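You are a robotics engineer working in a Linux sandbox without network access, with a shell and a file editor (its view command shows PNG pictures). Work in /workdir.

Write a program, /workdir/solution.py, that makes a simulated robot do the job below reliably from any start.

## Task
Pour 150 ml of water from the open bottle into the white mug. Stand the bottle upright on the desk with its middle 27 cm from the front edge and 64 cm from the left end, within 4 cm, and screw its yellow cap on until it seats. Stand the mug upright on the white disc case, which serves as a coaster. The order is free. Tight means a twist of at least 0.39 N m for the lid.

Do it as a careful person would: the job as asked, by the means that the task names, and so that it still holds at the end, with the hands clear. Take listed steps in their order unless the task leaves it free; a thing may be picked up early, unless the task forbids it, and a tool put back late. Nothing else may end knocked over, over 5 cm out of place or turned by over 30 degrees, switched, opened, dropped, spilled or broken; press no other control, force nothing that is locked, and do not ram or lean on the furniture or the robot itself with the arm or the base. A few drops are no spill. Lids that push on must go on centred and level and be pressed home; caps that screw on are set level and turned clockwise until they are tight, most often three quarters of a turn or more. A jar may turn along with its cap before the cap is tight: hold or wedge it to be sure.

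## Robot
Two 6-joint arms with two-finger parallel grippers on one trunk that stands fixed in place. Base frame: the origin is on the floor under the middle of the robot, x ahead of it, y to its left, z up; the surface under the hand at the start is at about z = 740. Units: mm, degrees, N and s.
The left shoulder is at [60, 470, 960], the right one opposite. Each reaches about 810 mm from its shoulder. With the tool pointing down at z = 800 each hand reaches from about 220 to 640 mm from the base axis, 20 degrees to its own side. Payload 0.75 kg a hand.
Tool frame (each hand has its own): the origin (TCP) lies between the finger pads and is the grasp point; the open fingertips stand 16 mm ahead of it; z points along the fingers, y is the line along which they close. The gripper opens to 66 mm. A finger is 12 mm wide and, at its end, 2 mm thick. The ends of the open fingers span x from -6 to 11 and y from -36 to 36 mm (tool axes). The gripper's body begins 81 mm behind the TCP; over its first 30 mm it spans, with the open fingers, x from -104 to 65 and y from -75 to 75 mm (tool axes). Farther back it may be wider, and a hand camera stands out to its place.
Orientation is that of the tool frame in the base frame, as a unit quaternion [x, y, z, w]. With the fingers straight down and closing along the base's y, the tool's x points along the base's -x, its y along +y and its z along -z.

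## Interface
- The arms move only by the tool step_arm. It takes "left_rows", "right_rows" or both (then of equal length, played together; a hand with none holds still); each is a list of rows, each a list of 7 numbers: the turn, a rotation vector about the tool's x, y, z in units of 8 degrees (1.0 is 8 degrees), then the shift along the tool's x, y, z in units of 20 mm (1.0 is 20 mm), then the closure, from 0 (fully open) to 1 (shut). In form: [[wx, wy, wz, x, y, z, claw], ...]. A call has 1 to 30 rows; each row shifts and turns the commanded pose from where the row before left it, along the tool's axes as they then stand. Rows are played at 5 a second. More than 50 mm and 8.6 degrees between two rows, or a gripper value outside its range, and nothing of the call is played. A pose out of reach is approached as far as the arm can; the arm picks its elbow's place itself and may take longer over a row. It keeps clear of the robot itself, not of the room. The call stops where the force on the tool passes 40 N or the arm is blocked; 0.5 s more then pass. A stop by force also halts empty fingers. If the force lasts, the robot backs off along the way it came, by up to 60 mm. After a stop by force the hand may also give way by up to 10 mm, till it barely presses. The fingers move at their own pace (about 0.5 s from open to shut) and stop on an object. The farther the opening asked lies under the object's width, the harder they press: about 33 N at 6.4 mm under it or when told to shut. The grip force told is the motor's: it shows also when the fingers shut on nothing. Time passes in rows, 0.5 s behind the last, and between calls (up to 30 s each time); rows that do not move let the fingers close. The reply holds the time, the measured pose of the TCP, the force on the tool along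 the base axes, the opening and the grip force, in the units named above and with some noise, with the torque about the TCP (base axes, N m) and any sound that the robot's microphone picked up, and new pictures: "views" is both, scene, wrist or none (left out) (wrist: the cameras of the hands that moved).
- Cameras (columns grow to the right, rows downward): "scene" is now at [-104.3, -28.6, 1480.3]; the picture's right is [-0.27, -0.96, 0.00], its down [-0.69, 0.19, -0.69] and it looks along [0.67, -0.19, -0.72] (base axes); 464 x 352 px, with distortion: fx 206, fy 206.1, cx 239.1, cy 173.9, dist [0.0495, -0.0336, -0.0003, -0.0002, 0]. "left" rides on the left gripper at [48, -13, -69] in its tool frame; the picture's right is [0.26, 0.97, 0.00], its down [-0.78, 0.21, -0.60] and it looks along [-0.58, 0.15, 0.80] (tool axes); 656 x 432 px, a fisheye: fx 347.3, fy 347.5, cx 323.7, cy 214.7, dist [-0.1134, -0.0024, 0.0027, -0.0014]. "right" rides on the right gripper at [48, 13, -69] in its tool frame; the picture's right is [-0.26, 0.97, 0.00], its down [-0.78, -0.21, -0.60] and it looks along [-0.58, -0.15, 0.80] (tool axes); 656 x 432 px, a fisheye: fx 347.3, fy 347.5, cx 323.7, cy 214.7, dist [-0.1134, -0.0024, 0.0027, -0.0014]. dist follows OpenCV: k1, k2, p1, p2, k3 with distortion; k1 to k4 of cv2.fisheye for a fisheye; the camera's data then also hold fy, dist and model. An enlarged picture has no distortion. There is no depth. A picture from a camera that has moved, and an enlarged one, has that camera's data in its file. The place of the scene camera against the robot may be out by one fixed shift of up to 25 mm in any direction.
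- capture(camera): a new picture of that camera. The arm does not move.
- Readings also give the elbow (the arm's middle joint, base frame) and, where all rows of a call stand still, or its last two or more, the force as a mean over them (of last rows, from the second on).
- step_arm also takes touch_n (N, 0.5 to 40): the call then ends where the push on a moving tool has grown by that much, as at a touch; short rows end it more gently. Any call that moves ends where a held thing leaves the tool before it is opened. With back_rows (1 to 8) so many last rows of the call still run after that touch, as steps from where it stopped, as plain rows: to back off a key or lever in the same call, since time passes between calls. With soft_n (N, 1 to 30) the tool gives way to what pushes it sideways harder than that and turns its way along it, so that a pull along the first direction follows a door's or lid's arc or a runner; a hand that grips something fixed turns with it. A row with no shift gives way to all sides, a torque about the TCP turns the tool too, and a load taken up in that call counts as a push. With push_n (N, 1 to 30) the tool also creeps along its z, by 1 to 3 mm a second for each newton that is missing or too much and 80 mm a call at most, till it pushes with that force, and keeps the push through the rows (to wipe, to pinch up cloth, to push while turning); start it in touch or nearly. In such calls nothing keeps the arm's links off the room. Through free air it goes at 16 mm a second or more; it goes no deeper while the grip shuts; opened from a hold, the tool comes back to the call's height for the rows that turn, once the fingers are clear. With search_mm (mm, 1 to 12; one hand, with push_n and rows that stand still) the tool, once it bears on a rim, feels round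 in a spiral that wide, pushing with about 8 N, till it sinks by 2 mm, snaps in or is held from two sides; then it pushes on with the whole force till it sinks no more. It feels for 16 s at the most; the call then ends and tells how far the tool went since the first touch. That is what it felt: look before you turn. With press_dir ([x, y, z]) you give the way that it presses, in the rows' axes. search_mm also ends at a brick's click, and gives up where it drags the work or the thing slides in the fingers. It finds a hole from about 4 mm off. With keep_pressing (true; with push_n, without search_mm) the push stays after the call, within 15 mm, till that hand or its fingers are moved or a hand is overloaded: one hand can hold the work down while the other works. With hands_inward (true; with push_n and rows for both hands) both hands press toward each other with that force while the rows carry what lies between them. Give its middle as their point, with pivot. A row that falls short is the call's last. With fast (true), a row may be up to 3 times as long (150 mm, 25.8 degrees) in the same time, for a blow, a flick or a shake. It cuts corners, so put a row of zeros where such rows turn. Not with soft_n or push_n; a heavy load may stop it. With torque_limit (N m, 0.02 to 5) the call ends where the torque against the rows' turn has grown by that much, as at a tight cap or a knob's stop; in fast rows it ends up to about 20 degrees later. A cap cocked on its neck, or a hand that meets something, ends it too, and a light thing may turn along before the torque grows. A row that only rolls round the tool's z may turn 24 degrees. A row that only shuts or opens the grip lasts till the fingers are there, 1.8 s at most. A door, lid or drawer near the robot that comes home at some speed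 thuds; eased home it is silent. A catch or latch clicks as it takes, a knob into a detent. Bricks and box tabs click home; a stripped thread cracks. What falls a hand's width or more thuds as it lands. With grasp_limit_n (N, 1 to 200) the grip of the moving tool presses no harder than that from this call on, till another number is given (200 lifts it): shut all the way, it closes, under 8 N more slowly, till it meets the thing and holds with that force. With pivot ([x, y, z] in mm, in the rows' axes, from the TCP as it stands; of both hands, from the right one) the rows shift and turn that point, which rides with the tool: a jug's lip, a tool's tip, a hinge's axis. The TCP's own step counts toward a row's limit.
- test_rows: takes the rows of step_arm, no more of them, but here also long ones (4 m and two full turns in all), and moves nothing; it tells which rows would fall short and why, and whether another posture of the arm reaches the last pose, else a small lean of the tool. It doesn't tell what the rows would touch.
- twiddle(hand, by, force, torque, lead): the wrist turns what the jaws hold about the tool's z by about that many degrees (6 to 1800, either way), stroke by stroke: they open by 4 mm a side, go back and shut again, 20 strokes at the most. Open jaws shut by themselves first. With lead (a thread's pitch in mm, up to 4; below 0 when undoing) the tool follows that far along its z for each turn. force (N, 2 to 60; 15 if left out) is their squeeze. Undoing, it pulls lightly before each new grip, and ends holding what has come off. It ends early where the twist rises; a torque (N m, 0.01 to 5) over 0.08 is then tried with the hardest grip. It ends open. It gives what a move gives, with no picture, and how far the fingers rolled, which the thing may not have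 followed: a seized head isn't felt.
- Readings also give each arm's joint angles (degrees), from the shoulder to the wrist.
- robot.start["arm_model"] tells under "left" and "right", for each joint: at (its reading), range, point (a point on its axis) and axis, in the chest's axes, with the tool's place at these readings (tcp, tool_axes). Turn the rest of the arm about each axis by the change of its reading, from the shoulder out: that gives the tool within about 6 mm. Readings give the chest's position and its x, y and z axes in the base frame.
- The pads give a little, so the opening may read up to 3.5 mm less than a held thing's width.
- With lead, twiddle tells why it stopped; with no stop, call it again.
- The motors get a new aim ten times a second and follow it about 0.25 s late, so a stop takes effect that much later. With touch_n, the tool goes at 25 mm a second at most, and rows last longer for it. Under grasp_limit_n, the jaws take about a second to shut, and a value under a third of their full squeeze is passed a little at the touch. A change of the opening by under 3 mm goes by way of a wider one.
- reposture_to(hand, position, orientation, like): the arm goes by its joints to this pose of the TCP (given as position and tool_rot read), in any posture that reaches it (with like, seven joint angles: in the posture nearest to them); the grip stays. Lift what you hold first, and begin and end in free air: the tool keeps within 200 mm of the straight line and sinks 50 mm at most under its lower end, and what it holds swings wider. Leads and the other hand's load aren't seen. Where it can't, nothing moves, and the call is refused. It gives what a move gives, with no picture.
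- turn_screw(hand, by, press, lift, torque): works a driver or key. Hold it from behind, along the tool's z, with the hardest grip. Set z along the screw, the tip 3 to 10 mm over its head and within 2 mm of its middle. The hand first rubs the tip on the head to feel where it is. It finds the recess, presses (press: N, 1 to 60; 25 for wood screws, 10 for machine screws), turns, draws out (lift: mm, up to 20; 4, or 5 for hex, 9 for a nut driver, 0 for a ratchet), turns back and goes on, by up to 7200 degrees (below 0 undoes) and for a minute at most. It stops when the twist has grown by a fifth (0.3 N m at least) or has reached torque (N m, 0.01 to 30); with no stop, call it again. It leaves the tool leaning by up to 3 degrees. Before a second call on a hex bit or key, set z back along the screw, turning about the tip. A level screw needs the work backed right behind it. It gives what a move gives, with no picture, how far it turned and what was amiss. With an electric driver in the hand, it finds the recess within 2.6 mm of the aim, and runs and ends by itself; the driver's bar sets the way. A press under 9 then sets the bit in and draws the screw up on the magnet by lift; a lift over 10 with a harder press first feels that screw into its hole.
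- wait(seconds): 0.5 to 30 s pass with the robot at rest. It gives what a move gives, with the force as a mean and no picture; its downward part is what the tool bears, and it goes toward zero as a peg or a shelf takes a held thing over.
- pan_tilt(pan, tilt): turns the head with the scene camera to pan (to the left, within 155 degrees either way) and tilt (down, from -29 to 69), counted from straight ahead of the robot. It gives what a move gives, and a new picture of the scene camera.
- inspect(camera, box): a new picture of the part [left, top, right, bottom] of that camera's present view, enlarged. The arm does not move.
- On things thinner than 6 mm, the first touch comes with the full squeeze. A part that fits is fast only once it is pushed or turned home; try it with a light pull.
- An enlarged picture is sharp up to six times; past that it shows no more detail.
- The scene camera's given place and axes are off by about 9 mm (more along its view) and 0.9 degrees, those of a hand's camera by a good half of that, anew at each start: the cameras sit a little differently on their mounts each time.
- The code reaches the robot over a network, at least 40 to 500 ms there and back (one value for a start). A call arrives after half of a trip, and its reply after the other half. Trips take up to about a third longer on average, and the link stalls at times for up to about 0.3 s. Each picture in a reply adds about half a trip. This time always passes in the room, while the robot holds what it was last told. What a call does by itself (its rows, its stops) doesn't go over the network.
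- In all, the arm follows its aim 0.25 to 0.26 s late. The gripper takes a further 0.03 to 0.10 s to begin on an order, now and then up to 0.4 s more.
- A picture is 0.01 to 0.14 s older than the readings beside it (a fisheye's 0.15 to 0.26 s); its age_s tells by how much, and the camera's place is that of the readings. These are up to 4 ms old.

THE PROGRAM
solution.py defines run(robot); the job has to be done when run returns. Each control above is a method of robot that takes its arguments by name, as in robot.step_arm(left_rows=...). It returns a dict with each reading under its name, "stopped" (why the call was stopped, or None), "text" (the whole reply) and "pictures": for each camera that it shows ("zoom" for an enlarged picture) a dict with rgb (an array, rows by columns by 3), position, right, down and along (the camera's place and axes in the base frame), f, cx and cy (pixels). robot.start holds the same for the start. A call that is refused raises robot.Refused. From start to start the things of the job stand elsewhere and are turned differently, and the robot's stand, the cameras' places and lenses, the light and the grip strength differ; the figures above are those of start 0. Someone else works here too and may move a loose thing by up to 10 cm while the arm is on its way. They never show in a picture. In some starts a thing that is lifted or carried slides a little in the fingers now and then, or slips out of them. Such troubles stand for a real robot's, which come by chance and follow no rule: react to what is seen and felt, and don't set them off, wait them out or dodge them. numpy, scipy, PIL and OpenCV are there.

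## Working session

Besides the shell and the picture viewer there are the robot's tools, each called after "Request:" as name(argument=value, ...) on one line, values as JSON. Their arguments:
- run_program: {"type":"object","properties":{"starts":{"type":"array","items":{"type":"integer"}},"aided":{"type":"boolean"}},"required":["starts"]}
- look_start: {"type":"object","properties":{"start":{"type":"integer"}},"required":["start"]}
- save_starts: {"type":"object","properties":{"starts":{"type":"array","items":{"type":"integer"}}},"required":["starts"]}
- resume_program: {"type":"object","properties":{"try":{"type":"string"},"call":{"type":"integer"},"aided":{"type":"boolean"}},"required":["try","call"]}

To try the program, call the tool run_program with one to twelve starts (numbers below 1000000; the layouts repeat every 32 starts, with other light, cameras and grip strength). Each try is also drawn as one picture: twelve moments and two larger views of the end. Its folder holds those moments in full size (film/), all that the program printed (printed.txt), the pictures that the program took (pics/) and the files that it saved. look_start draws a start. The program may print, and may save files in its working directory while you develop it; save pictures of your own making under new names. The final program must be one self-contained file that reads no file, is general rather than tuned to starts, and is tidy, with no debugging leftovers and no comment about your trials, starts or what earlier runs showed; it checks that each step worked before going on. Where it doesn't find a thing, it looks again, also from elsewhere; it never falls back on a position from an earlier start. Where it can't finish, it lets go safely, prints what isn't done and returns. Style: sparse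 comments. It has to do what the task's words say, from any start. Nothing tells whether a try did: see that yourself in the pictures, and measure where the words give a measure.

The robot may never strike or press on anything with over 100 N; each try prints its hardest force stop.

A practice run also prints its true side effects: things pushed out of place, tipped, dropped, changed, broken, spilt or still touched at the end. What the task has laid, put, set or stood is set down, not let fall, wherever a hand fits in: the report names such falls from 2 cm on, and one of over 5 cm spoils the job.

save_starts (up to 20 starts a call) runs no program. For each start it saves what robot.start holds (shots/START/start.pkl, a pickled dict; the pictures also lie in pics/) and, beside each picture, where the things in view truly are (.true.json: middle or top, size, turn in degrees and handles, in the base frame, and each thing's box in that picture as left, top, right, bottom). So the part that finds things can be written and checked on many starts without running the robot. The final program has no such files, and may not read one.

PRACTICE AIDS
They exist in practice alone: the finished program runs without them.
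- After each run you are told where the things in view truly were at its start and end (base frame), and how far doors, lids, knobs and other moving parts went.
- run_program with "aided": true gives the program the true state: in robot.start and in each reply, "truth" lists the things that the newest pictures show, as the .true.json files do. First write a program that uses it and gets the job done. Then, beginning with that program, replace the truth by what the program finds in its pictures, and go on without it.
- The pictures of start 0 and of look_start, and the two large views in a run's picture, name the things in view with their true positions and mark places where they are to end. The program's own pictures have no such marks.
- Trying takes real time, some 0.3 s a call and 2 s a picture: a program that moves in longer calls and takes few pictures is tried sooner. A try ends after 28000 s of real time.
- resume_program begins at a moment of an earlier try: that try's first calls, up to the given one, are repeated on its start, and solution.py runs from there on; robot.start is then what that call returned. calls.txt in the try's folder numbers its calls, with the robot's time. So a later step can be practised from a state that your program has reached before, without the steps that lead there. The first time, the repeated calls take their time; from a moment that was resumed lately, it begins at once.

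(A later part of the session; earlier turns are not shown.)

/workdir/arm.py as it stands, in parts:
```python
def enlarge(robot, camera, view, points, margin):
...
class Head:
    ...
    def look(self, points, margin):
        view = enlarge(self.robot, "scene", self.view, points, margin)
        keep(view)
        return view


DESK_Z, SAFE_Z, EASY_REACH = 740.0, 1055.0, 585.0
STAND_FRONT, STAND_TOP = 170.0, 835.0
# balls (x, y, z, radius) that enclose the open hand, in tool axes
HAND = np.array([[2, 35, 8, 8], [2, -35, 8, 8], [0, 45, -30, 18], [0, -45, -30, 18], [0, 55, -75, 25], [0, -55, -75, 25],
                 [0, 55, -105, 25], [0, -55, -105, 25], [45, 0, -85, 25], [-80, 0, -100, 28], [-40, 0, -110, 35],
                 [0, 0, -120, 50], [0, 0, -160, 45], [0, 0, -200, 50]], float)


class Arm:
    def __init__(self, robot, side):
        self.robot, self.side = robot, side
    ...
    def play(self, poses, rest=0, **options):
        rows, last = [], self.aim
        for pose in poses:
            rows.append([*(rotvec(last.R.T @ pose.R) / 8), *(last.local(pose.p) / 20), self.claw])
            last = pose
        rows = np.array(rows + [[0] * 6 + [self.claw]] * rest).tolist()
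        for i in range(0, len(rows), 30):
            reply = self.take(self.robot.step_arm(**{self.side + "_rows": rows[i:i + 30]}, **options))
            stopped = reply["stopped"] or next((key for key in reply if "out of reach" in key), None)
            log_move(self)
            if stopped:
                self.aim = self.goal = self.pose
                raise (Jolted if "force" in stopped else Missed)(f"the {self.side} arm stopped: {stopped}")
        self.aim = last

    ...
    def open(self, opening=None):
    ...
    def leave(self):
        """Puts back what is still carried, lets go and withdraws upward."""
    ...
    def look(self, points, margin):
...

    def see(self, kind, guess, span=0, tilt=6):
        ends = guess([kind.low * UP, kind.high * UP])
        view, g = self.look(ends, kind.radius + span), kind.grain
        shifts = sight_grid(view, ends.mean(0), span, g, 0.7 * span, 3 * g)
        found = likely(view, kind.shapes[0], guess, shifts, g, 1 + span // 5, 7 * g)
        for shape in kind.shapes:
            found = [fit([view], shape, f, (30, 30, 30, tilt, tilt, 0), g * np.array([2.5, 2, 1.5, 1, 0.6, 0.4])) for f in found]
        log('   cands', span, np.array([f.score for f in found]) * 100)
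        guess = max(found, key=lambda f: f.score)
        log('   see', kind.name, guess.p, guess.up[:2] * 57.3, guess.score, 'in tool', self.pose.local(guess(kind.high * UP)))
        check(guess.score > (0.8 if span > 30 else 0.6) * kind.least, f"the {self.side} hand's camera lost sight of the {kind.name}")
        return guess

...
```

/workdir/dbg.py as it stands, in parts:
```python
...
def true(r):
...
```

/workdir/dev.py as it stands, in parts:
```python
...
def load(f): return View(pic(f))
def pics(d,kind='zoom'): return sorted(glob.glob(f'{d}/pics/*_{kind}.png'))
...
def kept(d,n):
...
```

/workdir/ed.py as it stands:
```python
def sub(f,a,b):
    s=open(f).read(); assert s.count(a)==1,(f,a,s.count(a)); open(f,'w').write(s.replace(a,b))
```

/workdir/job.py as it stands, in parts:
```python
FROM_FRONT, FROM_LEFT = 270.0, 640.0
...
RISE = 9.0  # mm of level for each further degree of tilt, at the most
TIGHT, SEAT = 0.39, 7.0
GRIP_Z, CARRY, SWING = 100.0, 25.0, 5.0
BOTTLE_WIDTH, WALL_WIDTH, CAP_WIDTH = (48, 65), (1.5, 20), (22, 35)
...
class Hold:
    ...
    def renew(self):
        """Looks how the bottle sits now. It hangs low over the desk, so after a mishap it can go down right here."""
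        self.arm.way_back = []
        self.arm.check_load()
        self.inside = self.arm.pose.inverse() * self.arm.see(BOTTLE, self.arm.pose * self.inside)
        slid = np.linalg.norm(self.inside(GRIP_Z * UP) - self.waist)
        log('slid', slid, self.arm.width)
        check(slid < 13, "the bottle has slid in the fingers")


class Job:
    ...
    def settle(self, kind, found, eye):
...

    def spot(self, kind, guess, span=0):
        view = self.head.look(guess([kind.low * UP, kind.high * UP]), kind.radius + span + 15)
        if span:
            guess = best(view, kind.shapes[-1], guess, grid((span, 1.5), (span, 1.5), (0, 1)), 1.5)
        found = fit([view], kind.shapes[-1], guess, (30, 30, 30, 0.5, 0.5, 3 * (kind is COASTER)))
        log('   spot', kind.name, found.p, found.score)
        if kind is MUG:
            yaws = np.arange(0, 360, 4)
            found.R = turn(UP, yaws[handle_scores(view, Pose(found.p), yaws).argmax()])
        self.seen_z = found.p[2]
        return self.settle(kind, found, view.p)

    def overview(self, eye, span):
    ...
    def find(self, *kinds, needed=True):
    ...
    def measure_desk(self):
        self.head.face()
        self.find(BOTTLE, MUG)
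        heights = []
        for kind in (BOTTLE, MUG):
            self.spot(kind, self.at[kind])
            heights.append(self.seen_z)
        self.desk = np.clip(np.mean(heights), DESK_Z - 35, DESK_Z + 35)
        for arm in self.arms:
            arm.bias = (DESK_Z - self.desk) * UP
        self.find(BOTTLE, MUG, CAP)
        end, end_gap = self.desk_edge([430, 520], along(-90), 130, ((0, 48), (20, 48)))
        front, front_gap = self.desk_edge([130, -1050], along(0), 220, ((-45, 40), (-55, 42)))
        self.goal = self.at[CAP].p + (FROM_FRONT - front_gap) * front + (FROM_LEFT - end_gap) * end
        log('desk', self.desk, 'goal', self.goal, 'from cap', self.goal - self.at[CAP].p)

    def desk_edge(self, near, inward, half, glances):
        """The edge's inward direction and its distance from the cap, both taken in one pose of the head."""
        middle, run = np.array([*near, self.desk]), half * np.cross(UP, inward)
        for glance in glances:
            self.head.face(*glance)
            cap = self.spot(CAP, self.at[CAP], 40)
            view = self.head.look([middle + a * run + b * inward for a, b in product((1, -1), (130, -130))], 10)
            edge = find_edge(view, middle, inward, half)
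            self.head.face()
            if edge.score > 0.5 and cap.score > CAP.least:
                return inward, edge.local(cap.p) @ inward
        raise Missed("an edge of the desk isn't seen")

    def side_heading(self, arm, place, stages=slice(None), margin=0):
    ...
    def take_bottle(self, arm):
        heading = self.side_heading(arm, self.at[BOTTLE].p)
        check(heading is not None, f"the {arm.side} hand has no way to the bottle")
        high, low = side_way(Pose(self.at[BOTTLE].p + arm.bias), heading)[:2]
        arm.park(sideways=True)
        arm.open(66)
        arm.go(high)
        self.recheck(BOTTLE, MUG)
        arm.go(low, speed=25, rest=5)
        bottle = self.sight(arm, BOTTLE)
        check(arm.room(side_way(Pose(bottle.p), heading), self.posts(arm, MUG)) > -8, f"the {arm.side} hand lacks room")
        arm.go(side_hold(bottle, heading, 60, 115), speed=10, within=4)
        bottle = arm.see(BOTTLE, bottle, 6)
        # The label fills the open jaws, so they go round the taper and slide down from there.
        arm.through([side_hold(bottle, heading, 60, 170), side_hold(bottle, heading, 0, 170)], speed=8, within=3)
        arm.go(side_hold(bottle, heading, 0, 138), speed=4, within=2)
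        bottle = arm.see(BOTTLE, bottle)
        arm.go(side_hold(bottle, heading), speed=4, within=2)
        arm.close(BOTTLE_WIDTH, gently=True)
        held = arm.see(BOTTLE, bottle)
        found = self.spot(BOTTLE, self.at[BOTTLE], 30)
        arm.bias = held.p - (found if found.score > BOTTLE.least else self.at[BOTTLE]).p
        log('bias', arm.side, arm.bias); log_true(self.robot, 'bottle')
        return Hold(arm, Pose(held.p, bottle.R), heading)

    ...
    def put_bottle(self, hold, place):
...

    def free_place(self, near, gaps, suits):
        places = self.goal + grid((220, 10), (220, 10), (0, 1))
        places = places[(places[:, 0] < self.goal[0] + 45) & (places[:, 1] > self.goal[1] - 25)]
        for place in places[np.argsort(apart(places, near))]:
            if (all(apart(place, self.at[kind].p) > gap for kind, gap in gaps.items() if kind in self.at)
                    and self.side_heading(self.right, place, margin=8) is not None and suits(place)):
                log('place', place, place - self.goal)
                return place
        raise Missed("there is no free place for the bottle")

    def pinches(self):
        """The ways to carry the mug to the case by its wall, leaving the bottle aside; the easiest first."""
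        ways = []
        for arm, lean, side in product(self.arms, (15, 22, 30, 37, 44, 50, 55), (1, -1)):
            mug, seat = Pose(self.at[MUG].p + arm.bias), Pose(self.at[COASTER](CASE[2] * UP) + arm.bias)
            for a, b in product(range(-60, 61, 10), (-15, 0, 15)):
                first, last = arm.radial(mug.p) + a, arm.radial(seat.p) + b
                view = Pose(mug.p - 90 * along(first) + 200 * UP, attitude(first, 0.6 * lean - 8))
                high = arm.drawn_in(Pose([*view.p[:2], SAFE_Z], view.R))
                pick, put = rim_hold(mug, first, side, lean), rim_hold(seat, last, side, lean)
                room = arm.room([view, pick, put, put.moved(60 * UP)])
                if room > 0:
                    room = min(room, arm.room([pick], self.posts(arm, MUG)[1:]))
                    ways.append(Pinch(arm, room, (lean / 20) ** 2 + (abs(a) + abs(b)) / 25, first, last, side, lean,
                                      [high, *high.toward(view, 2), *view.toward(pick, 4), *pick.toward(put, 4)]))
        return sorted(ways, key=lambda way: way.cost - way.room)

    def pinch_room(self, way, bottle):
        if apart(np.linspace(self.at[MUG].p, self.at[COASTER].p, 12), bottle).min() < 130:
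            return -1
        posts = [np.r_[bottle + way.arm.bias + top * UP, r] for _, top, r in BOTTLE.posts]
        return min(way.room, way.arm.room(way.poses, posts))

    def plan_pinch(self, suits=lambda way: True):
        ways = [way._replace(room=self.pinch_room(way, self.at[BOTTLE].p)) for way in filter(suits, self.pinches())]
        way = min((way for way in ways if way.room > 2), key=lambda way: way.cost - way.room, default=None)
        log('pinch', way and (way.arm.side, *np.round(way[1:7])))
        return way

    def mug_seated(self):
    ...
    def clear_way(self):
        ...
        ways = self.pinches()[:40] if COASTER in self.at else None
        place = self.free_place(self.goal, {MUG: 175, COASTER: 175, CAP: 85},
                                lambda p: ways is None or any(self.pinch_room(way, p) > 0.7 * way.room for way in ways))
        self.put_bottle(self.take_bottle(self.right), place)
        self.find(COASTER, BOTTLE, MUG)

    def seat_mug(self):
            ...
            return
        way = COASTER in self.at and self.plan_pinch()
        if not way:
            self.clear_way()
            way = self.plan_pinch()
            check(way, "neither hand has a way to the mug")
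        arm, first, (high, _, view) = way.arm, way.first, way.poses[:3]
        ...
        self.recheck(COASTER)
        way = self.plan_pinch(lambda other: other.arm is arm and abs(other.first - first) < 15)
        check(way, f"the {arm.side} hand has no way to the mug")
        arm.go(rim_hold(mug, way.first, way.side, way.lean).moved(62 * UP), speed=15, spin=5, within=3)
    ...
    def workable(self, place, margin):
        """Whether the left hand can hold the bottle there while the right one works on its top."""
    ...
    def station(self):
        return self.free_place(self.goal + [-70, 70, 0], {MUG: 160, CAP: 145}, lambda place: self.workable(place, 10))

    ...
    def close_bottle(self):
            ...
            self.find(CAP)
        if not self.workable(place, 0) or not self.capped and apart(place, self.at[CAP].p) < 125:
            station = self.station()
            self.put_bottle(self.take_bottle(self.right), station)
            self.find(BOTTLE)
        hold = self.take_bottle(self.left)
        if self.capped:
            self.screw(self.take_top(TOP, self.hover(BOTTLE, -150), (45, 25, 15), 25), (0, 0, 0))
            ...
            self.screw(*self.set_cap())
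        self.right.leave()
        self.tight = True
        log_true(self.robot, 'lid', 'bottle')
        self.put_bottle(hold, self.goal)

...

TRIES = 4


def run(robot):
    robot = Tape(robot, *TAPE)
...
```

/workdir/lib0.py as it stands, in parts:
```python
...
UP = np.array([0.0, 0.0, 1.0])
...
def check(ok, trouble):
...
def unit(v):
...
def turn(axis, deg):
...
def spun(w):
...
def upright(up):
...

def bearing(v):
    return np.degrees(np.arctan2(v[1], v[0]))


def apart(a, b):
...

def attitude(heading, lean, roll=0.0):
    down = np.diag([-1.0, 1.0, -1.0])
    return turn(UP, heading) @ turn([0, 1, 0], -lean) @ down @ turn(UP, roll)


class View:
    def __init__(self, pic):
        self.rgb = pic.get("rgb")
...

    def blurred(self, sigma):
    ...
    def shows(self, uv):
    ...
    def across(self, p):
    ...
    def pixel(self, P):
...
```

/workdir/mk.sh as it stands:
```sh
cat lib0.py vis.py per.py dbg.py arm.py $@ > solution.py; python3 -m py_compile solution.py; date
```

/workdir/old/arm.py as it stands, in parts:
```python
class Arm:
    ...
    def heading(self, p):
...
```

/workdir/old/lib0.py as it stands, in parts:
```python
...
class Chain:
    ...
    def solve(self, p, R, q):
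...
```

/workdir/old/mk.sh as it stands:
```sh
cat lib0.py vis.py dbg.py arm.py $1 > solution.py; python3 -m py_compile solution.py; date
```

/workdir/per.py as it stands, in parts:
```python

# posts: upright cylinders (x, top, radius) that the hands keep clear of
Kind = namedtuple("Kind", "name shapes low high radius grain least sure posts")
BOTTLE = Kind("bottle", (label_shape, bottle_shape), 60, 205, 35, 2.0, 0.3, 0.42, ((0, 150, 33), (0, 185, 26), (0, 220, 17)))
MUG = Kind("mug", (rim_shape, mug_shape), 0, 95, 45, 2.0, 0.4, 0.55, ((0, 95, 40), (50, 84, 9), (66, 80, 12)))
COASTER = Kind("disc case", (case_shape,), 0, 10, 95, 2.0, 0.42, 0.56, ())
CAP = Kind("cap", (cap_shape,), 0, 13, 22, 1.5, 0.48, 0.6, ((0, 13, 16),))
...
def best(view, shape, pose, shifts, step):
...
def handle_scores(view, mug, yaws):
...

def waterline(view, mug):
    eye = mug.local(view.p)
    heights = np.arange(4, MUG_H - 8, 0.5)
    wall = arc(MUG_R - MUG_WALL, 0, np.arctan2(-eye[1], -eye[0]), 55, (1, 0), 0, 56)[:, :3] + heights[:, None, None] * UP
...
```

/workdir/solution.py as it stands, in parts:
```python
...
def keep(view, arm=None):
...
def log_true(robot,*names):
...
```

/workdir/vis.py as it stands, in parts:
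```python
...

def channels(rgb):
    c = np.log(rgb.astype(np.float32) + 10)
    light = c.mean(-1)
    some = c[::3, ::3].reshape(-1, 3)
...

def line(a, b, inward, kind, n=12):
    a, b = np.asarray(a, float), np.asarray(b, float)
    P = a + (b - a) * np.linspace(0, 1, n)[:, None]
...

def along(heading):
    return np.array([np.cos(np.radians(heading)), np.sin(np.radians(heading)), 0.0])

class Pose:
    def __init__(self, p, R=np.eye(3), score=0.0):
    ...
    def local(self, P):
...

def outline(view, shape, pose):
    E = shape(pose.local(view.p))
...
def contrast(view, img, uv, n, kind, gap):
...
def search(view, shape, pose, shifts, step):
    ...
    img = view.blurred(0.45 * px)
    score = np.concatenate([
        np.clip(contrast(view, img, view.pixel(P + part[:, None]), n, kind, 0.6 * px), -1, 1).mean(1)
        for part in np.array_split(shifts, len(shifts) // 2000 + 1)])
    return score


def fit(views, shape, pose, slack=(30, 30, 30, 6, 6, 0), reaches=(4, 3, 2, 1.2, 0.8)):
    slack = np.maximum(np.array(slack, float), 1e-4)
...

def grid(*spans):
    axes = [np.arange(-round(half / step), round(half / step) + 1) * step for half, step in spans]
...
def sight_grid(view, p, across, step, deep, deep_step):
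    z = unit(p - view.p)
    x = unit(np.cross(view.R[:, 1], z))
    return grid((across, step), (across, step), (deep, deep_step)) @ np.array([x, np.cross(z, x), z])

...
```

View /workdir/pics/m.png

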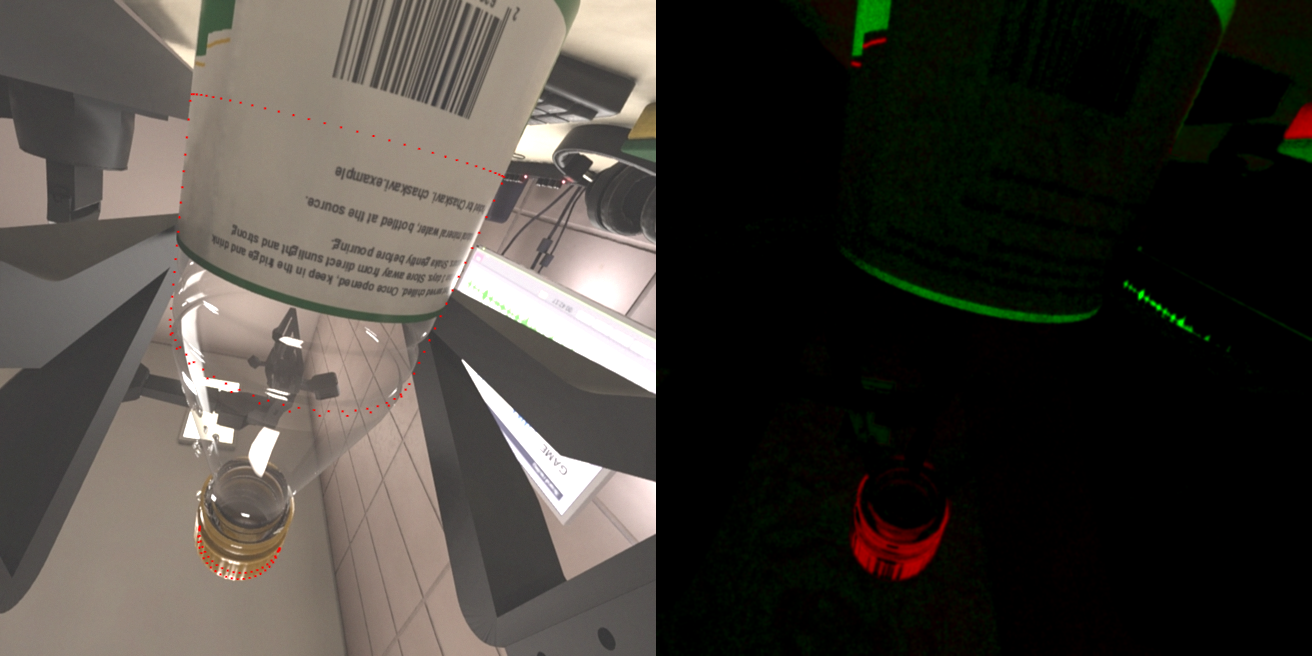

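```bash
cd /workdir && cat > p12.py <<'EOF'
from ed import sub
J='job.py'; A='arm.py'
sub(J,"self.arm.see(BOTTLE, self.arm.pose * self.inside)","self.arm.see(BOTTLE, self.arm.pose * self.inside, 24)")
sub(A,"def see(self, kind, guess, span=0, tilt=6):","def see(self, kind, guess, span=6, tilt=6):")
sub(J,"arm.see(BOTTLE, bottle, 6)","arm.see(BOTTLE, bottle, 10)")
sub(A,"(0.8 if span > 30 else 0.6)","(0.8 if span > 30 else 0.7)")
sub(A,'''reply["stopped"] or next((key for key in reply if "out of reach" in key), None)''','''reply["stopped"] or poses and next((key for key in reply if "out of reach" in key), None)''')
sub(J,'''        self.right.leave()
        self.tight = True
''','''        self.tight = True
        self.right.leave()
''')
EOF
python3 p12.py; cat > t36.py <<'EOF'
import sys,time,pickle,json
exec(''.join(open(f).read() for f in ('lib0.py','vis.py','per.py','dbg.py','arm.py','job.py')))
from multiprocessing import Pool
def log(*a): pass
class R: pass
def case(i):
    rng=np.random.default_rng(i); s=i%32
    r=R(); r.start=pickle.load(open(f'shots/{s}/start.pkl','rb'))
    T={}
    for c in ['scene','left','right']:
        for t in json.load(open(f'shots/{s}/pics/000_{c}.true.json'))['things']: T[t['name']]=t
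    j=Job(r); C=np.array(T['sealed white disc case']['centre'])-5*UP; off=C-[540,0,740]
    for a in j.arms: a.bias=np.r_[rng.normal(0,8,2),0]
    m=T['mug']; z=lambda p: np.array([p[0],p[1],740.])
    j.at={COASTER:Pose(C),MUG:Pose(z(m['centre']-19*along(m['yaw'])),turn(UP,m['yaw'])),BOTTLE:Pose(z(T['water bottle']['centre'])),CAP:Pose(off+[310,-200,740])}
    j.goal=off+[390,-120,740]
    kind=[MUG,BOTTLE,MUG,BOTTLE,CAP][(i//32)%5]; rad={MUG:45,BOTTLE:35,CAP:18,COASTER:70}
    for _ in range(200):
        p=j.at[kind].p+rng.uniform(40,100)*along(rng.uniform(0,360))
        if all(apart(p,j.at[k].p)>rad[k]+rad[kind]+8 for k in j.at if k is not kind) and not (p[1]-off[1]<-230+rad[kind] and p[0]-off[0]>397-rad[kind]) and apart(p,off+[588,-210,0])>55+rad[kind] and p[0]>170+rad[kind]+20: break
    j.at[kind]=Pose(p,j.at[kind].R)
    o=f'{i} L{s} {kind.name} {p[:2].round()} mug {j.at[MUG].p[:2].round()} bot {j.at[BOTTLE].p[:2].round()} '
    try:
        return chain(j,o)
    except Missed as e: return o+'FAIL '+str(e)
def chain(j,o):
    C=j.at[COASTER].p
    p=j.plan_pinch()
    if not p:
        ways=j.pinches()[:40]
        check(ways,'no pinch at all')
        pl=j.free_place(j.goal,{MUG:175,COASTER:175,CAP:85},lambda q: any(j.pinch_room(w,q)>0.7*w.room for w in ways))
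        check(j.side_heading(j.right,j.at[BOTTLE].p) is not None,'no way to bottle (clear) left: %s'%j.side_heading(j.left,j.at[BOTTLE].p))
        j.at[BOTTLE]=Pose(pl); p=j.plan_pinch(); check(p,'no pinch after')
    j.at[MUG]=Pose(C+10*UP,turn(UP,p.last-p.first)@j.at[MUG].R)
    st=j.station()
    check(j.side_heading(j.right,j.at[BOTTLE].p) is not None,'no way to bottle (pour) left: %s'%j.side_heading(j.left,j.at[BOTTLE].p))
    check(j.side_heading(j.left,j.goal,slice(4,5)) is not None,'left goal')
    return 'ok'
if __name__=='__main__':
    with Pool(os.cpu_count()) as P: out=P.map(case,range(int(sys.argv[1])))
    print(sum(o=='ok' for o in out),len(out)); print('\n'.join(o for o in out if o!='ok'))
EOF
nproc; time OMP_NUM_THREADS=1 python3 t36.py 160
```

```text
2
154 160
3 L3 mug [421.  35.] mug [421.  35.] bot [ 548. -182.] FAIL left goal
22 L22 mug [371. -12.] mug [371. -12.] bot [ 447. -133.] FAIL there is no free place for the bottle
27 L27 mug [488.  95.] mug [488.  95.] bot [461. -87.] FAIL no pinch after
133 L5 cap [316. -74.] mug [373. 153.] bot [408.  -1.] FAIL there is no free place for the bottle
147 L19 cap [ 292. -115.] mug [393.  75.] bot [387. -59.] FAIL there is no free place for the bottle
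155 L27 cap [ 351. -304.] mug [475.  56.] bot [461. -87.] FAIL no pinch after
real	2m17.625s
user	4m13.689s
sys	0m0.147s
```

```bash
cd /workdir && cat > p13.py <<'EOF'
from ed import sub
J='job.py'; A='arm.py'
sub(J,'''    def free_place(self, near, gaps, suits):
        places = self.goal + grid((220, 10), (220, 10), (0, 1))
        places = places[(places[:, 0] < self.goal[0] + 45) & (places[:, 1] > self.goal[1] - 25)]
        for place in places[np.argsort(apart(places, near))]:
            if (all(apart(place, self.at[kind].p) > gap for kind, gap in gaps.items() if kind in self.at)
''','''    def free_place(self, near, cap_gap, suits):
        gaps = {MUG: 175, COASTER: 175, CAP: cap_gap}
        places = self.goal + grid((220, 10), (220, 10), (0, 1))
        places = places[(places[:, 0] < self.goal[0] + 45) & (places[:, 1] > self.goal[1] - 45)]
        for share, place in product((1, 0.86, 0.72), places[np.argsort(apart(places, near))]):
            if (all(apart(place, self.at[kind].p) > share * gap for kind, gap in gaps.items() if kind in self.at)
''')
sub(J,'''        place = self.free_place(self.goal, {MUG: 175, COASTER: 175, CAP: 85},
                                lambda p: ways is None or any(self.pinch_room(way, p) > 0.7 * way.room for way in ways))
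''','''        place = self.free_place(self.goal, 85, lambda p: ways is None or self.plan_pinch(ways, p, 10))
''')
sub(J,"self.free_place(self.goal + [-70, 70, 0], {MUG: 160, CAP: 145}, lambda","self.free_place(self.goal + [-70, 70, 0], 145, lambda")
sub(J,'''                if room > 0:
                    room = min(room,''','''                if room > -8:
                    room = min(room,''')
sub(J,'''    def pinch_room(self, way, bottle):
        if apart(np.linspace(self.at[MUG].p, self.at[COASTER].p, 12), bottle).min() < 130:
            return -1
        posts = [np.r_[bottle + way.arm.bias + top * UP, r] for _, top, r in BOTTLE.posts]
        return min(way.room, way.arm.room(way.poses, posts))

    def plan_pinch(self, suits=lambda way: True):
        ways = [way._replace(room=self.pinch_room(way, self.at[BOTTLE].p)) for way in filter(suits, self.pinches())]
        way = min((way for way in ways if way.room > 2), key=lambda way: way.cost - way.room, default=None)
        log('pinch', way and (way.arm.side, *np.round(way[1:7])))
        return way
''','''    def plan_pinch(self, ways, bottle, margin=2):
        """The easiest of these ways with the bottle standing there, unless the bottle leaves too little room."""
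        if not ways or apart(np.linspace(self.at[MUG].p, self.at[COASTER].p, 12), bottle).min() < 130:
            return None
        margin, free = min(margin, max(way.room for way in ways) - 3), []
        for way in ways:
            posts = [np.r_[bottle + way.arm.bias + top * UP, r] for _, top, r in BOTTLE.posts]
            room = min(way.room, way.arm.room(way.poses, posts))
            if room > max(margin, -8):
                free.append(way._replace(room=room))
        return min(free, key=lambda way: way.cost - way.room, default=None)
''')
sub(J,'''        way = COASTER in self.at and self.plan_pinch()
        if not way:
            self.clear_way()
            way = self.plan_pinch()
''','''        way = COASTER in self.at and self.plan_pinch(self.pinches(), self.at[BOTTLE].p)
        if not way:
            self.clear_way()
            way = self.plan_pinch(self.pinches(), self.at[BOTTLE].p, -3)
''')
sub(J,'''        way = self.plan_pinch(lambda other: other.arm is arm and abs(other.first - first) < 15)
''','''        way = self.plan_pinch([w for w in self.pinches() if w.arm is arm and abs(w.first - first) < 15], self.at[BOTTLE].p, -3)
        log('pinch', way and (way.arm.side, *np.round(way[1:7])))
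''')
sub(J,'''        if not self.workable(place, 0) or not self.capped and apart(place, self.at[CAP].p) < 125:
            station = self.station()
            self.put_bottle(self.take_bottle(self.right), station)
            self.find(BOTTLE)
''','''        if not self.workable(place, 0) or not self.capped and apart(place, self.at[CAP].p) < 125:
            station = self.station()
            if apart(station, place) > 15:
                self.put_bottle(self.take_bottle(self.right), station)
                self.find(BOTTLE)
''')
s=open('t36.py').read()
i=s.index('def chain'); k=s.index("    j.at[MUG]=Pose(C+10")
s=s[:i]+'''def chain(j,o):
    C=j.at[COASTER].p
    p=j.plan_pinch(j.pinches(),j.at[BOTTLE].p)
    if not p:
        ways=j.pinches()[:40]
        check(ways,'no pinch at all')
        pl=j.free_place(j.goal,85,lambda q: j.plan_pinch(ways,q,10))
        check(j.side_heading(j.right,j.at[BOTTLE].p) is not None,'no way to bottle (clear) left: %s'%j.side_heading(j.left,j.at[BOTTLE].p))
        j.at[BOTTLE]=Pose(pl); p=j.plan_pinch(j.pinches(),pl,-3); check(p,'no pinch after'); o+=f'clear {(pl-j.goal)[:2]}'
'''+s[k:]
s=s.replace("    return 'ok'\n","    return 'ok' if p.room>3 and len(sys.argv)==2 else o+f' {p.arm.side} room {p.room:.0f} lean {p.lean} st {(st-j.goal)[:2]}'\n")
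s=s.replace("range(int(sys.argv[1]))","range(int(sys.argv[1])) if len(sys.argv)==2 else map(int,sys.argv[1:])")
s=s.replace("    check(j.side_heading(j.left,j.goal,slice(4,5)) is not None,'left goal')\n","")
open('t36.py','w').write(s)
EOF
python3 p13.py; time OMP_NUM_THREADS=1 python3 t36.py 22 27 133 147 155
```

```text
0 5
22 L22 mug [371. -12.] mug [371. -12.] bot [ 447. -133.] clear [ 40. -40.] right room 14 lean 30 st [-70.  70.]
27 L27 mug [488.  95.] mug [488.  95.] bot [461. -87.] clear [0. 0.] right room -1 lean 44 st [-70.  70.]
133 L5 cap [316. -74.] mug [373. 153.] bot [408.  -1.] clear [10. 10.] left room 20 lean 22 st [-120.   90.]
147 L19 cap [ 292. -115.] mug [393.  75.] bot [387. -59.] clear [0. 0.] left room 11 lean 30 st [-110.  130.]
155 L27 cap [ 351. -304.] mug [475.  56.] bot [461. -87.] clear [-20. -20.] right room 6 lean 30 st [-70.  70.]
real	0m11.618s
user	0m21.074s
sys	0m0.081s
```

```bash
cd /workdir && sh mk.sh job.py && python3 - <<'EOF'
import glob,re,numpy as np
np.set_printoptions(precision=1,suppress=True)
D=[]
for f in sorted(glob.glob('runs/0[23]*/log.txt')):
    for l in open(f):
        if l.startswith('rim '):
            a=np.array([float(x) for x in re.findall(r'-?\d+\.?\d*',l)]); D.append((np.linalg.norm(a[:3]-a[3:6]),f[5:-8],a[3:6]-a[:3]))
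D.sort(key=lambda d:-d[0]); print(len(D)); [print(round(d[0],1),d[1],d[2]) for d in D[:6]]
T=[]
for f in sorted(glob.glob('runs/0[23][3-9]*/log.txt')):
    L=open(f).read().split('\n'); tw=[l.split() for l in L if l.startswith('twist')]; n=sum(l.startswith('sunk') for l in L)
    if tw: T.append(f'{f[5:-8].replace("start","")}:{n}/{tw[-1][1]}/{tw[-1][2]}')
print(' '.join(T))
EOF
```

```text
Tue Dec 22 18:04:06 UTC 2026
66
4.0 022_start26 [0.1 0.1 4. ]
3.4 026_start61 [-0.4  0.1  3.4]
2.9 021_start14 [ 0.  -0.1  2.9]
2.8 033_start55 [1.  0.1 2.6]
2.1 023_start28 [-2.   0.2  0.6]
1.6 025_start22 [0.2 0.  1.6]
023_24:3/262/0.68 023_25:1/258/0.66 023_28:1/562/0.64 023_4:1/266/0.66 023_5:1/262/0.64 025_0:1/262/0.65 025_18:1/266/0.66 025_2:1/262/0.62 025_22:1/266/0.75 025_27:1/262/0.64 025_29:1/258/0.6 025_30:1/264/0.69 025_31:1/262/0.65 025_8:4/298/0.69 025_9:1/262/0.67 026_37:1/262/0.63 026_38:1/262/0.7 026_39:3/266/0.75 026_41:1/270/0.68 026_42:1/270/0.65 026_45:1/262/0.62 026_46:1/258/0.56 026_52:1/262/0.63 026_53:1/262/0.67 026_60:1/264/0.67 026_61:1/262/0.68 033_33:1/262/0.68 033_35:1/262/0.68 033_36:1/262/0.64 033_43:1/262/0.64 033_44:1/10/0.69 033_48:1/262/0.66 033_55:1/262/0.68 033_57:1/262/0.69 033_58:1/10/0.72 033_59:1/262/0.71 033_63:1/10/0.84 033_78:1/262/0.65
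```

```bash
cd /workdir && cat > t37.py <<'EOF'
import glob,re,sys,numpy as np
np.set_printoptions(precision=0,suppress=True,linewidth=200)
num=lambda s: np.array([float(x) for x in re.findall(r'-?\d+\.?\d*',s.replace('float64',''))])
E=[]
for f in sorted(glob.glob(sys.argv[1]+'/log.txt')):
    L=open(f).read().split('\n')
    if not any('stand_bottle' in l for l in L): continue
    d=num([l for l in L if l.startswith('desk')][0]); desk,goal=d[0],d[1:4]
    cap=num([l for l in L if 'TRUE lid' in l][0])[:2]; s=int(f.split('start')[1].split('/')[0])%32
    off=np.array([0,50] if s in(5,6,7,10,20,29) else [0,-50] if s in (9,14,21,25,26,28,31) else [50,-50] if s in(1,3,27) else [0,0])
    tb=num([l for l in L if 'TRUE bottle' in l][-1])[:2]
    sb=max((num(l) for l in L[max(i for i,l in enumerate(L) if 'stand_bottle' in l):] if 'spot bottle' in l),key=lambda a:a[3])
    eye=np.array([-104,0,1480.]); mid=sb[:3]+[0,0,132]; p=eye+(mid-eye)*(desk+132-eye[2])/(mid[2]-eye[2])
    tot=tb-off-[390,-120]; place=p[:2]-goal[:2]; E.append(np.r_[tot,place,tot-place])
E=np.array(E); print(len(E),'total, placement, estimate'); print(E.mean(0),E.std(0)); print(np.sort(np.hypot(E[:,0],E[:,1]))[::-1][:8],np.sort(np.hypot(E[:,2],E[:,3]))[::-1][:8],np.sort(np.hypot(E[:,4],E[:,5]))[::-1][:8])
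EOF
python3 t37.py 'runs/0[23][356]_*'
```

```text
Traceback (most recent call last):
  File "/workdir/t37.py", line 11, in <module>
    tb=num([l for l in L if 'TRUE bottle' in l][-1])[:2]
           ~~~~~~~~~~~~~~~~~~~~~~~~~~~~~~~~~~~~^^^^
IndexError: list index out of range
```

```bash
cd /workdir && sed -i "s/if not any('stand_bottle' in l for l in L): continue/if not any('stand_bottle' in l for l in L) or not any('TRUE bottle' in l or 'TRUE water' in l for l in L): continue/; s/'TRUE bottle' in l\]\[-1\]/'TRUE water' in l][-1]/" t37.py && python3 t37.py 'runs/0[23][356]_*'
```

```text
38 total, placement, estimate
[ 2. -7. -1. -3.  3. -4.] [7. 7. 5. 6. 4. 4.]
[25. 25. 22. 17. 17. 15. 14. 14.] [16. 15. 14. 14. 13. 12. 12. 12.] [20. 14. 11. 11.  9.  9.  8.  8.]
```

```bash
cd /workdir && cat > p14.py <<'EOF'
from ed import sub
import re
J='job.py'; A='arm.py'; L='lib0.py'; V='vis.py'; P='per.py'
s=open(L).read()
open(L,'w').write('''"""Stands the mug on the disc case, pours 150 ml into it, caps the bottle and stands it in its place.

Things are found by fitting their outlines to the pictures. Units: mm, degrees, N.
"""
'''+s)
# geometry lives together
v=open(V).read()
i,k=v.index('def along(heading):'),v.index('def outline(')
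block=v[i:k]; open(V,'w').write(v[:i]+v[k:])
al,pose=block[:block.index('class Pose')],block[block.index('class Pose'):]
sub(L,'def bearing(v):',al+'def bearing(v):')
sub(L,'class View:\n',pose+'class View:\n')
sub(L,'def attitude(heading, lean, roll=0.0):\n    down = np.diag([-1.0, 1.0, -1.0])\n    return turn(UP, heading) @ turn([0, 1, 0], -lean) @ down @ turn(UP, roll)',
 'def attitude(heading, lean):\n    """The tool\'s axes when it leans from straight down toward the heading."""\n    return turn(UP, heading) @ turn([0, 1, 0], -lean) @ np.diag([-1.0, 1.0, -1.0])')
sub(V,'def channels(rgb):\n','def channels(rgb):\n    """Brightness, greenness, yellowness and blueness, with the colour cast taken out."""\n')
sub(V,'def line(a, b, inward, kind, n=12):\n','# An outline is an array of rows: point, direction, inward side, and the channel that is stronger inside.\n\ndef line(a, b, inward, kind, n=12):\n')
sub(V,'''    score = np.concatenate([
        np.clip(contrast(view, img, view.pixel(P + part[:, None]), n, kind, 0.6 * px), -1, 1).mean(1)
        for part in np.array_split(shifts, len(shifts) // 2000 + 1)])
    return score
''','''    return np.concatenate([
        np.clip(contrast(view, img, view.pixel(P + part[:, None]), n, kind, 0.6 * px), -1, 1).mean(1)
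        for part in np.array_split(shifts, len(shifts) // 2000 + 1)])
''')
v=open(V).read()
i,k=v.index('def fit(views'),v.index('def grid(')
open(V,'w').write(v[:i]+'''def fit(view, shape, pose, slack, reaches=(4, 3, 2, 1.2, 0.8)):
    """Draws the outline onto the nearest edges; slack is how freely the pose may shift and turn."""
    slack = np.maximum(np.array(slack, float), 1e-4)
    total = np.zeros(6)
    for reach in reaches:
        P, uv, n, kind = outline(view, shape, pose)
        pivot = P.mean(0)
        scale = view.scale(pivot)
        px = max(reach * scale, 2.0)
        offsets, gap = np.linspace(-px, px, 41), max(px / 6, 1.0)
        c = contrast(view, view.blurred(0.6 * gap), uv + offsets[:, None, None] * n, n, kind, gap)
        peak = (np.sign(c) * np.sqrt(np.abs(c)) * (1 - 0.25 * (offsets[:, None] / px) ** 2 * (reach > 1.5))).argmax(0)
        error, tolerance = offsets[peak] / scale, max(reach / 4, 0.6 / scale)
        weight = np.clip(c[peak, np.arange(len(P))], 0, 1) * (peak % 40 > 0)
        G = np.stack([((view.pixel(P + 0.1 * a) - uv) * n).sum(1) * 10 / scale for a in np.eye(3)], 1)
        J = np.c_[G @ pose.R, np.radians(np.cross(P - pivot, G)) @ pose.R]
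        x = np.zeros(6)
        for widen in (4, 3, 2, 1.5, 1, 1, 1):
            W = weight / (1 + ((error - J @ x) / (widen * tolerance)) ** 2) ** 2 / (3 * tolerance) ** 2
            x = np.linalg.solve(J.T * W @ J + np.diag(slack ** -2), J.T @ (W * error) - total / slack ** 2)
        total += x
        dR = spun(pose.R @ x[3:])
        score = (weight * (np.abs(error - J @ x) < 2 * tolerance)).sum() / max(view.shows(uv).sum(), 30)
        pose = Pose(pivot + dR @ (pose.p - pivot) + pose.R @ x[:3], dR @ pose.R, score)
    return pose


'''+v[k:])
for f in (J,A,P):
    s=open(f).read().replace('fit([view], ','fit(view, '); s=s.replace('; log_true(','\n@@log_true(')
    out=[]
    for l in s.split('\n'):
        if l.startswith('@@'): l=re.match(' *',out[-1])[0]+l[2:]
        out.append(l)
    open(f,'w').write('\n'.join(out))
sub(V,'''    z = unit(p - view.p)
    x = unit(np.cross(view.R[:, 1], z))
    return grid((across, step), (across, step), (deep, deep_step)) @ np.array([x, np.cross(z, x), z])''',
'''    return grid((across, step), (across, step), (deep, deep_step)) @ np.vstack([view.across(p), unit(p - view.p)])''')
sub(P,"# posts: upright cylinders (x, top, radius) that the hands keep clear of","# least, sure: scores of a fit; posts: upright cylinders (x, top, radius) that the hands keep clear of")
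sub(P,"def waterline(view, mug):\n",'def waterline(view, mug):\n    """The height at which the mug\'s far wall turns bluish and dark, and how clearly."""\n')
sub(A,'''        view = enlarge(self.robot, "scene", self.view, points, margin)
        keep(view)
        return view
''','''        return enlarge(self.robot, "scene", self.view, points, margin)
''')
sub(J,'''    def spot(self, kind, guess, span=0):
        view = self.head.look(guess([kind.low * UP, kind.high * UP]), kind.radius + span + 15)
        if span:
            guess = best(view, kind.shapes[-1], guess, grid((span, 1.5), (span, 1.5), (0, 1)), 1.5)
        found = fit(view, kind.shapes[-1], guess, (30, 30, 30, 0.5, 0.5, 3 * (kind is COASTER)))
        log('   spot', kind.name, found.p, found.score)
        if kind is MUG:
            yaws = np.arange(0, 360, 4)
            found.R = turn(UP, yaws[handle_scores(view, Pose(found.p), yaws).argmax()])
        self.seen_z = found.p[2]
        return self.settle(kind, found, view.p)
''','''    def spot(self, kind, guess, span=0):
        return self.settle(kind, self.head.see(kind, guess, span), self.head.view.p)
''')
sub(A,'''        return enlarge(self.robot, "scene", self.view, points, margin)
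''','''        view = enlarge(self.robot, "scene", self.view, points, margin)
        keep(view)
        return view

    def see(self, kind, guess, span=0):
        view = self.look(guess([kind.low * UP, kind.high * UP]), kind.radius + span + 15)
        if span:
            guess = best(view, kind.shapes[-1], guess, grid((span, 1.5), (span, 1.5), (0, 1)), 1.5)
        found = fit(view, kind.shapes[-1], guess, (30, 30, 30, 0.5, 0.5, 3 * (kind is COASTER)))
        log('   spot', kind.name, found.p, found.score)
        if kind is MUG:
            yaws = np.arange(0, 360, 4)
            found.R = turn(UP, yaws[handle_scores(view, Pose(found.p), yaws).argmax()])
        return found
''')
sub(J,'''        heights = []
        for kind in (BOTTLE, MUG):
            self.spot(kind, self.at[kind])
            heights.append(self.seen_z)
''','''        heights = [self.head.see(kind, self.at[kind]).p[2] for kind in (BOTTLE, MUG)]
''')
sub(J,'''        end, end_gap = self.desk_edge([430, 520], along(-90), 130, ((0, 48), (20, 48)))
        front, front_gap = self.desk_edge([130, -1050], along(0), 220, ((-45, 40), (-55, 42)))
        self.goal = self.at[CAP].p + (FROM_FRONT - front_gap) * front + (FROM_LEFT - end_gap) * end
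''','''        # The robot's stand hides the front edge, except far to the right.
        end_gap = self.desk_edge([430, 520], along(-90), 130, ((0, 48), (20, 48)))
        front_gap = self.desk_edge([130, -1050], along(0), 220, ((-45, 40), (-55, 42)))
        self.goal = self.at[CAP].p + [FROM_FRONT - front_gap, end_gap - FROM_LEFT, 0]
''')
sub(J,'''"""The edge's inward direction and its distance from the cap, both taken in one pose of the head."""''','''"""The edge's distance from the cap, with both seen in one pose of the head."""''')
sub(J,"return inward, edge.local(cap.p) @ inward","return edge.local(cap.p) @ inward")
sub(J,'''        self.find(BOTTLE, MUG, CAP)
        station, arm, mug =''','''        self.seat_mug()
        self.find(CAP)
        station, arm, mug =''')
sub(J,"\n\nTRIES = 4\n","")
sub(J,"TIGHT, SEAT = 0.39, 7.0\n","TIGHT, SEAT = 0.39, 7.0  # N m, and how far the cap sinks before its thread takes\nTRIES = 4\n")
EOF
python3 p14.py && cat > fin.py <<'EOF'
import re
s=''.join(open(f).read().strip('\n')+'\n\n\n' for f in ('lib0.py','vis.py','per.py','arm.py','job.py')).rstrip('\n')+'\n'
s=''.join(l for l in s.splitlines(True) if not re.match(r'\s*(log|log_move|log_true|keep)\(|\s*robot = Tape',l))
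s=s.replace('''        view = enlarge(self.robot, "scene", self.view, points, margin)
        return view
''','''        return enlarge(self.robot, "scene", self.view, points, margin)
''')
open('solution.py','w').write(s); compile(s,'solution.py','exec')
print(len(s.splitlines()),'lines; longest',max(map(len,s.splitlines())), [w for w in ('log_','Tape','keep(','truth','open(\'') if w in s])
EOF
sh mk.sh job.py; python3 fin.py; python3 -m pyflakes solution.py 2>&1 | head; cat > t38.py <<'EOF'
from dev import *
v=kept('runs/026_start61',81); f=Pose([322,0.1,735],upright(unit([-0.1/57.3,-3.6/57.3,1])))
print(vars(fit(v,bottle_shape,f,(30,30,30,6,6,0))))
z=json.load(open(pics('runs/026_start61')[0][:-4]+'.json')); print(z['position'], json.load(open(pics('runs/026_start61','scene')[1][:-4]+'.json'))['position'], [json.load(open(f[:-4]+'.json'))['position'] for f in pics('runs/026_start61')[2:6]])
EOF
python3 t38.py
```

```text
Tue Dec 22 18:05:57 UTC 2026
1273 lines; longest 133 []
python3.13: No module named pyflakes
{'p': array([322.45,  -1.64, 731.67]), 'R': array([[ 1.  ,  0.  , -0.01],
       [-0.  ,  1.  , -0.03],
       [ 0.01,  0.03,  1.  ]]), 'score': np.float64(0.4686341456792973)}
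[261.9, 444.4, 913.5] [-103.0, 0.1, 1476.7] [[-103.0, 0.1, 1476.7], [-103.0, 0.1, 1476.7], [-103.0, 0.1, 1476.7], [-103.0, 0.1, 1476.7]]
```

```bash
cd /workdir && python3 fin.py && wc -l solution.py && python3 -m py_compile solution.py && ls && cat fin.py && cat mk.sh
```

```text
1273 lines; longest 133 []
1273 solution.py
__pycache__
arm.py
dbg.py
dev.py
e.py
ed.py
fin.py
job.py
lg.py
lib0.py
mk.sh
mont.py
old
p1.py
p10.py
p11.py
p12.py
p13.py
p14.py
p2.py
p3.py
p4.py
p5.py
p6.py
p7.py
p8.py
p9.py
per.py
pics
runs
shots
solution.py
start0
summ.py
t13.py
t14.py
t15.py
t16.py
t17.py
t18.py
t19.py
t20.py
t21.py
t22.py
t23.py
t24.py
t25.py
t26.py
t27.py
t28.py
t29.py
t30.py
t31.py
t32.py
t33.py
t34.py
t35.py
t36.py
t37.py
t38.py
t7.py
vis.py
x1.py
x2.py
x3.py
import re
s=''.join(open(f).read().strip('\n')+'\n\n\n' for f in ('lib0.py','vis.py','per.py','arm.py','job.py')).rstrip('\n')+'\n'
s=''.join(l for l in s.splitlines(True) if not re.match(r'\s*(log|log_move|log_true|keep)\(|\s*robot = Tape',l))
s=s.replace('''        view = enlarge(self.robot, "scene", self.view, points, margin)
        return view
''','''        return enlarge(self.robot, "scene", self.view, points, margin)
''')
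open('solution.py','w').write(s); compile(s,'solution.py','exec')
print(len(s.splitlines()),'lines; longest',max(map(len,s.splitlines())), [w for w in ('log_','Tape','keep(','truth','open(\'') if w in s])
cat lib0.py vis.py per.py dbg.py arm.py $@ > solution.py; python3 -m py_compile solution.py; date
```

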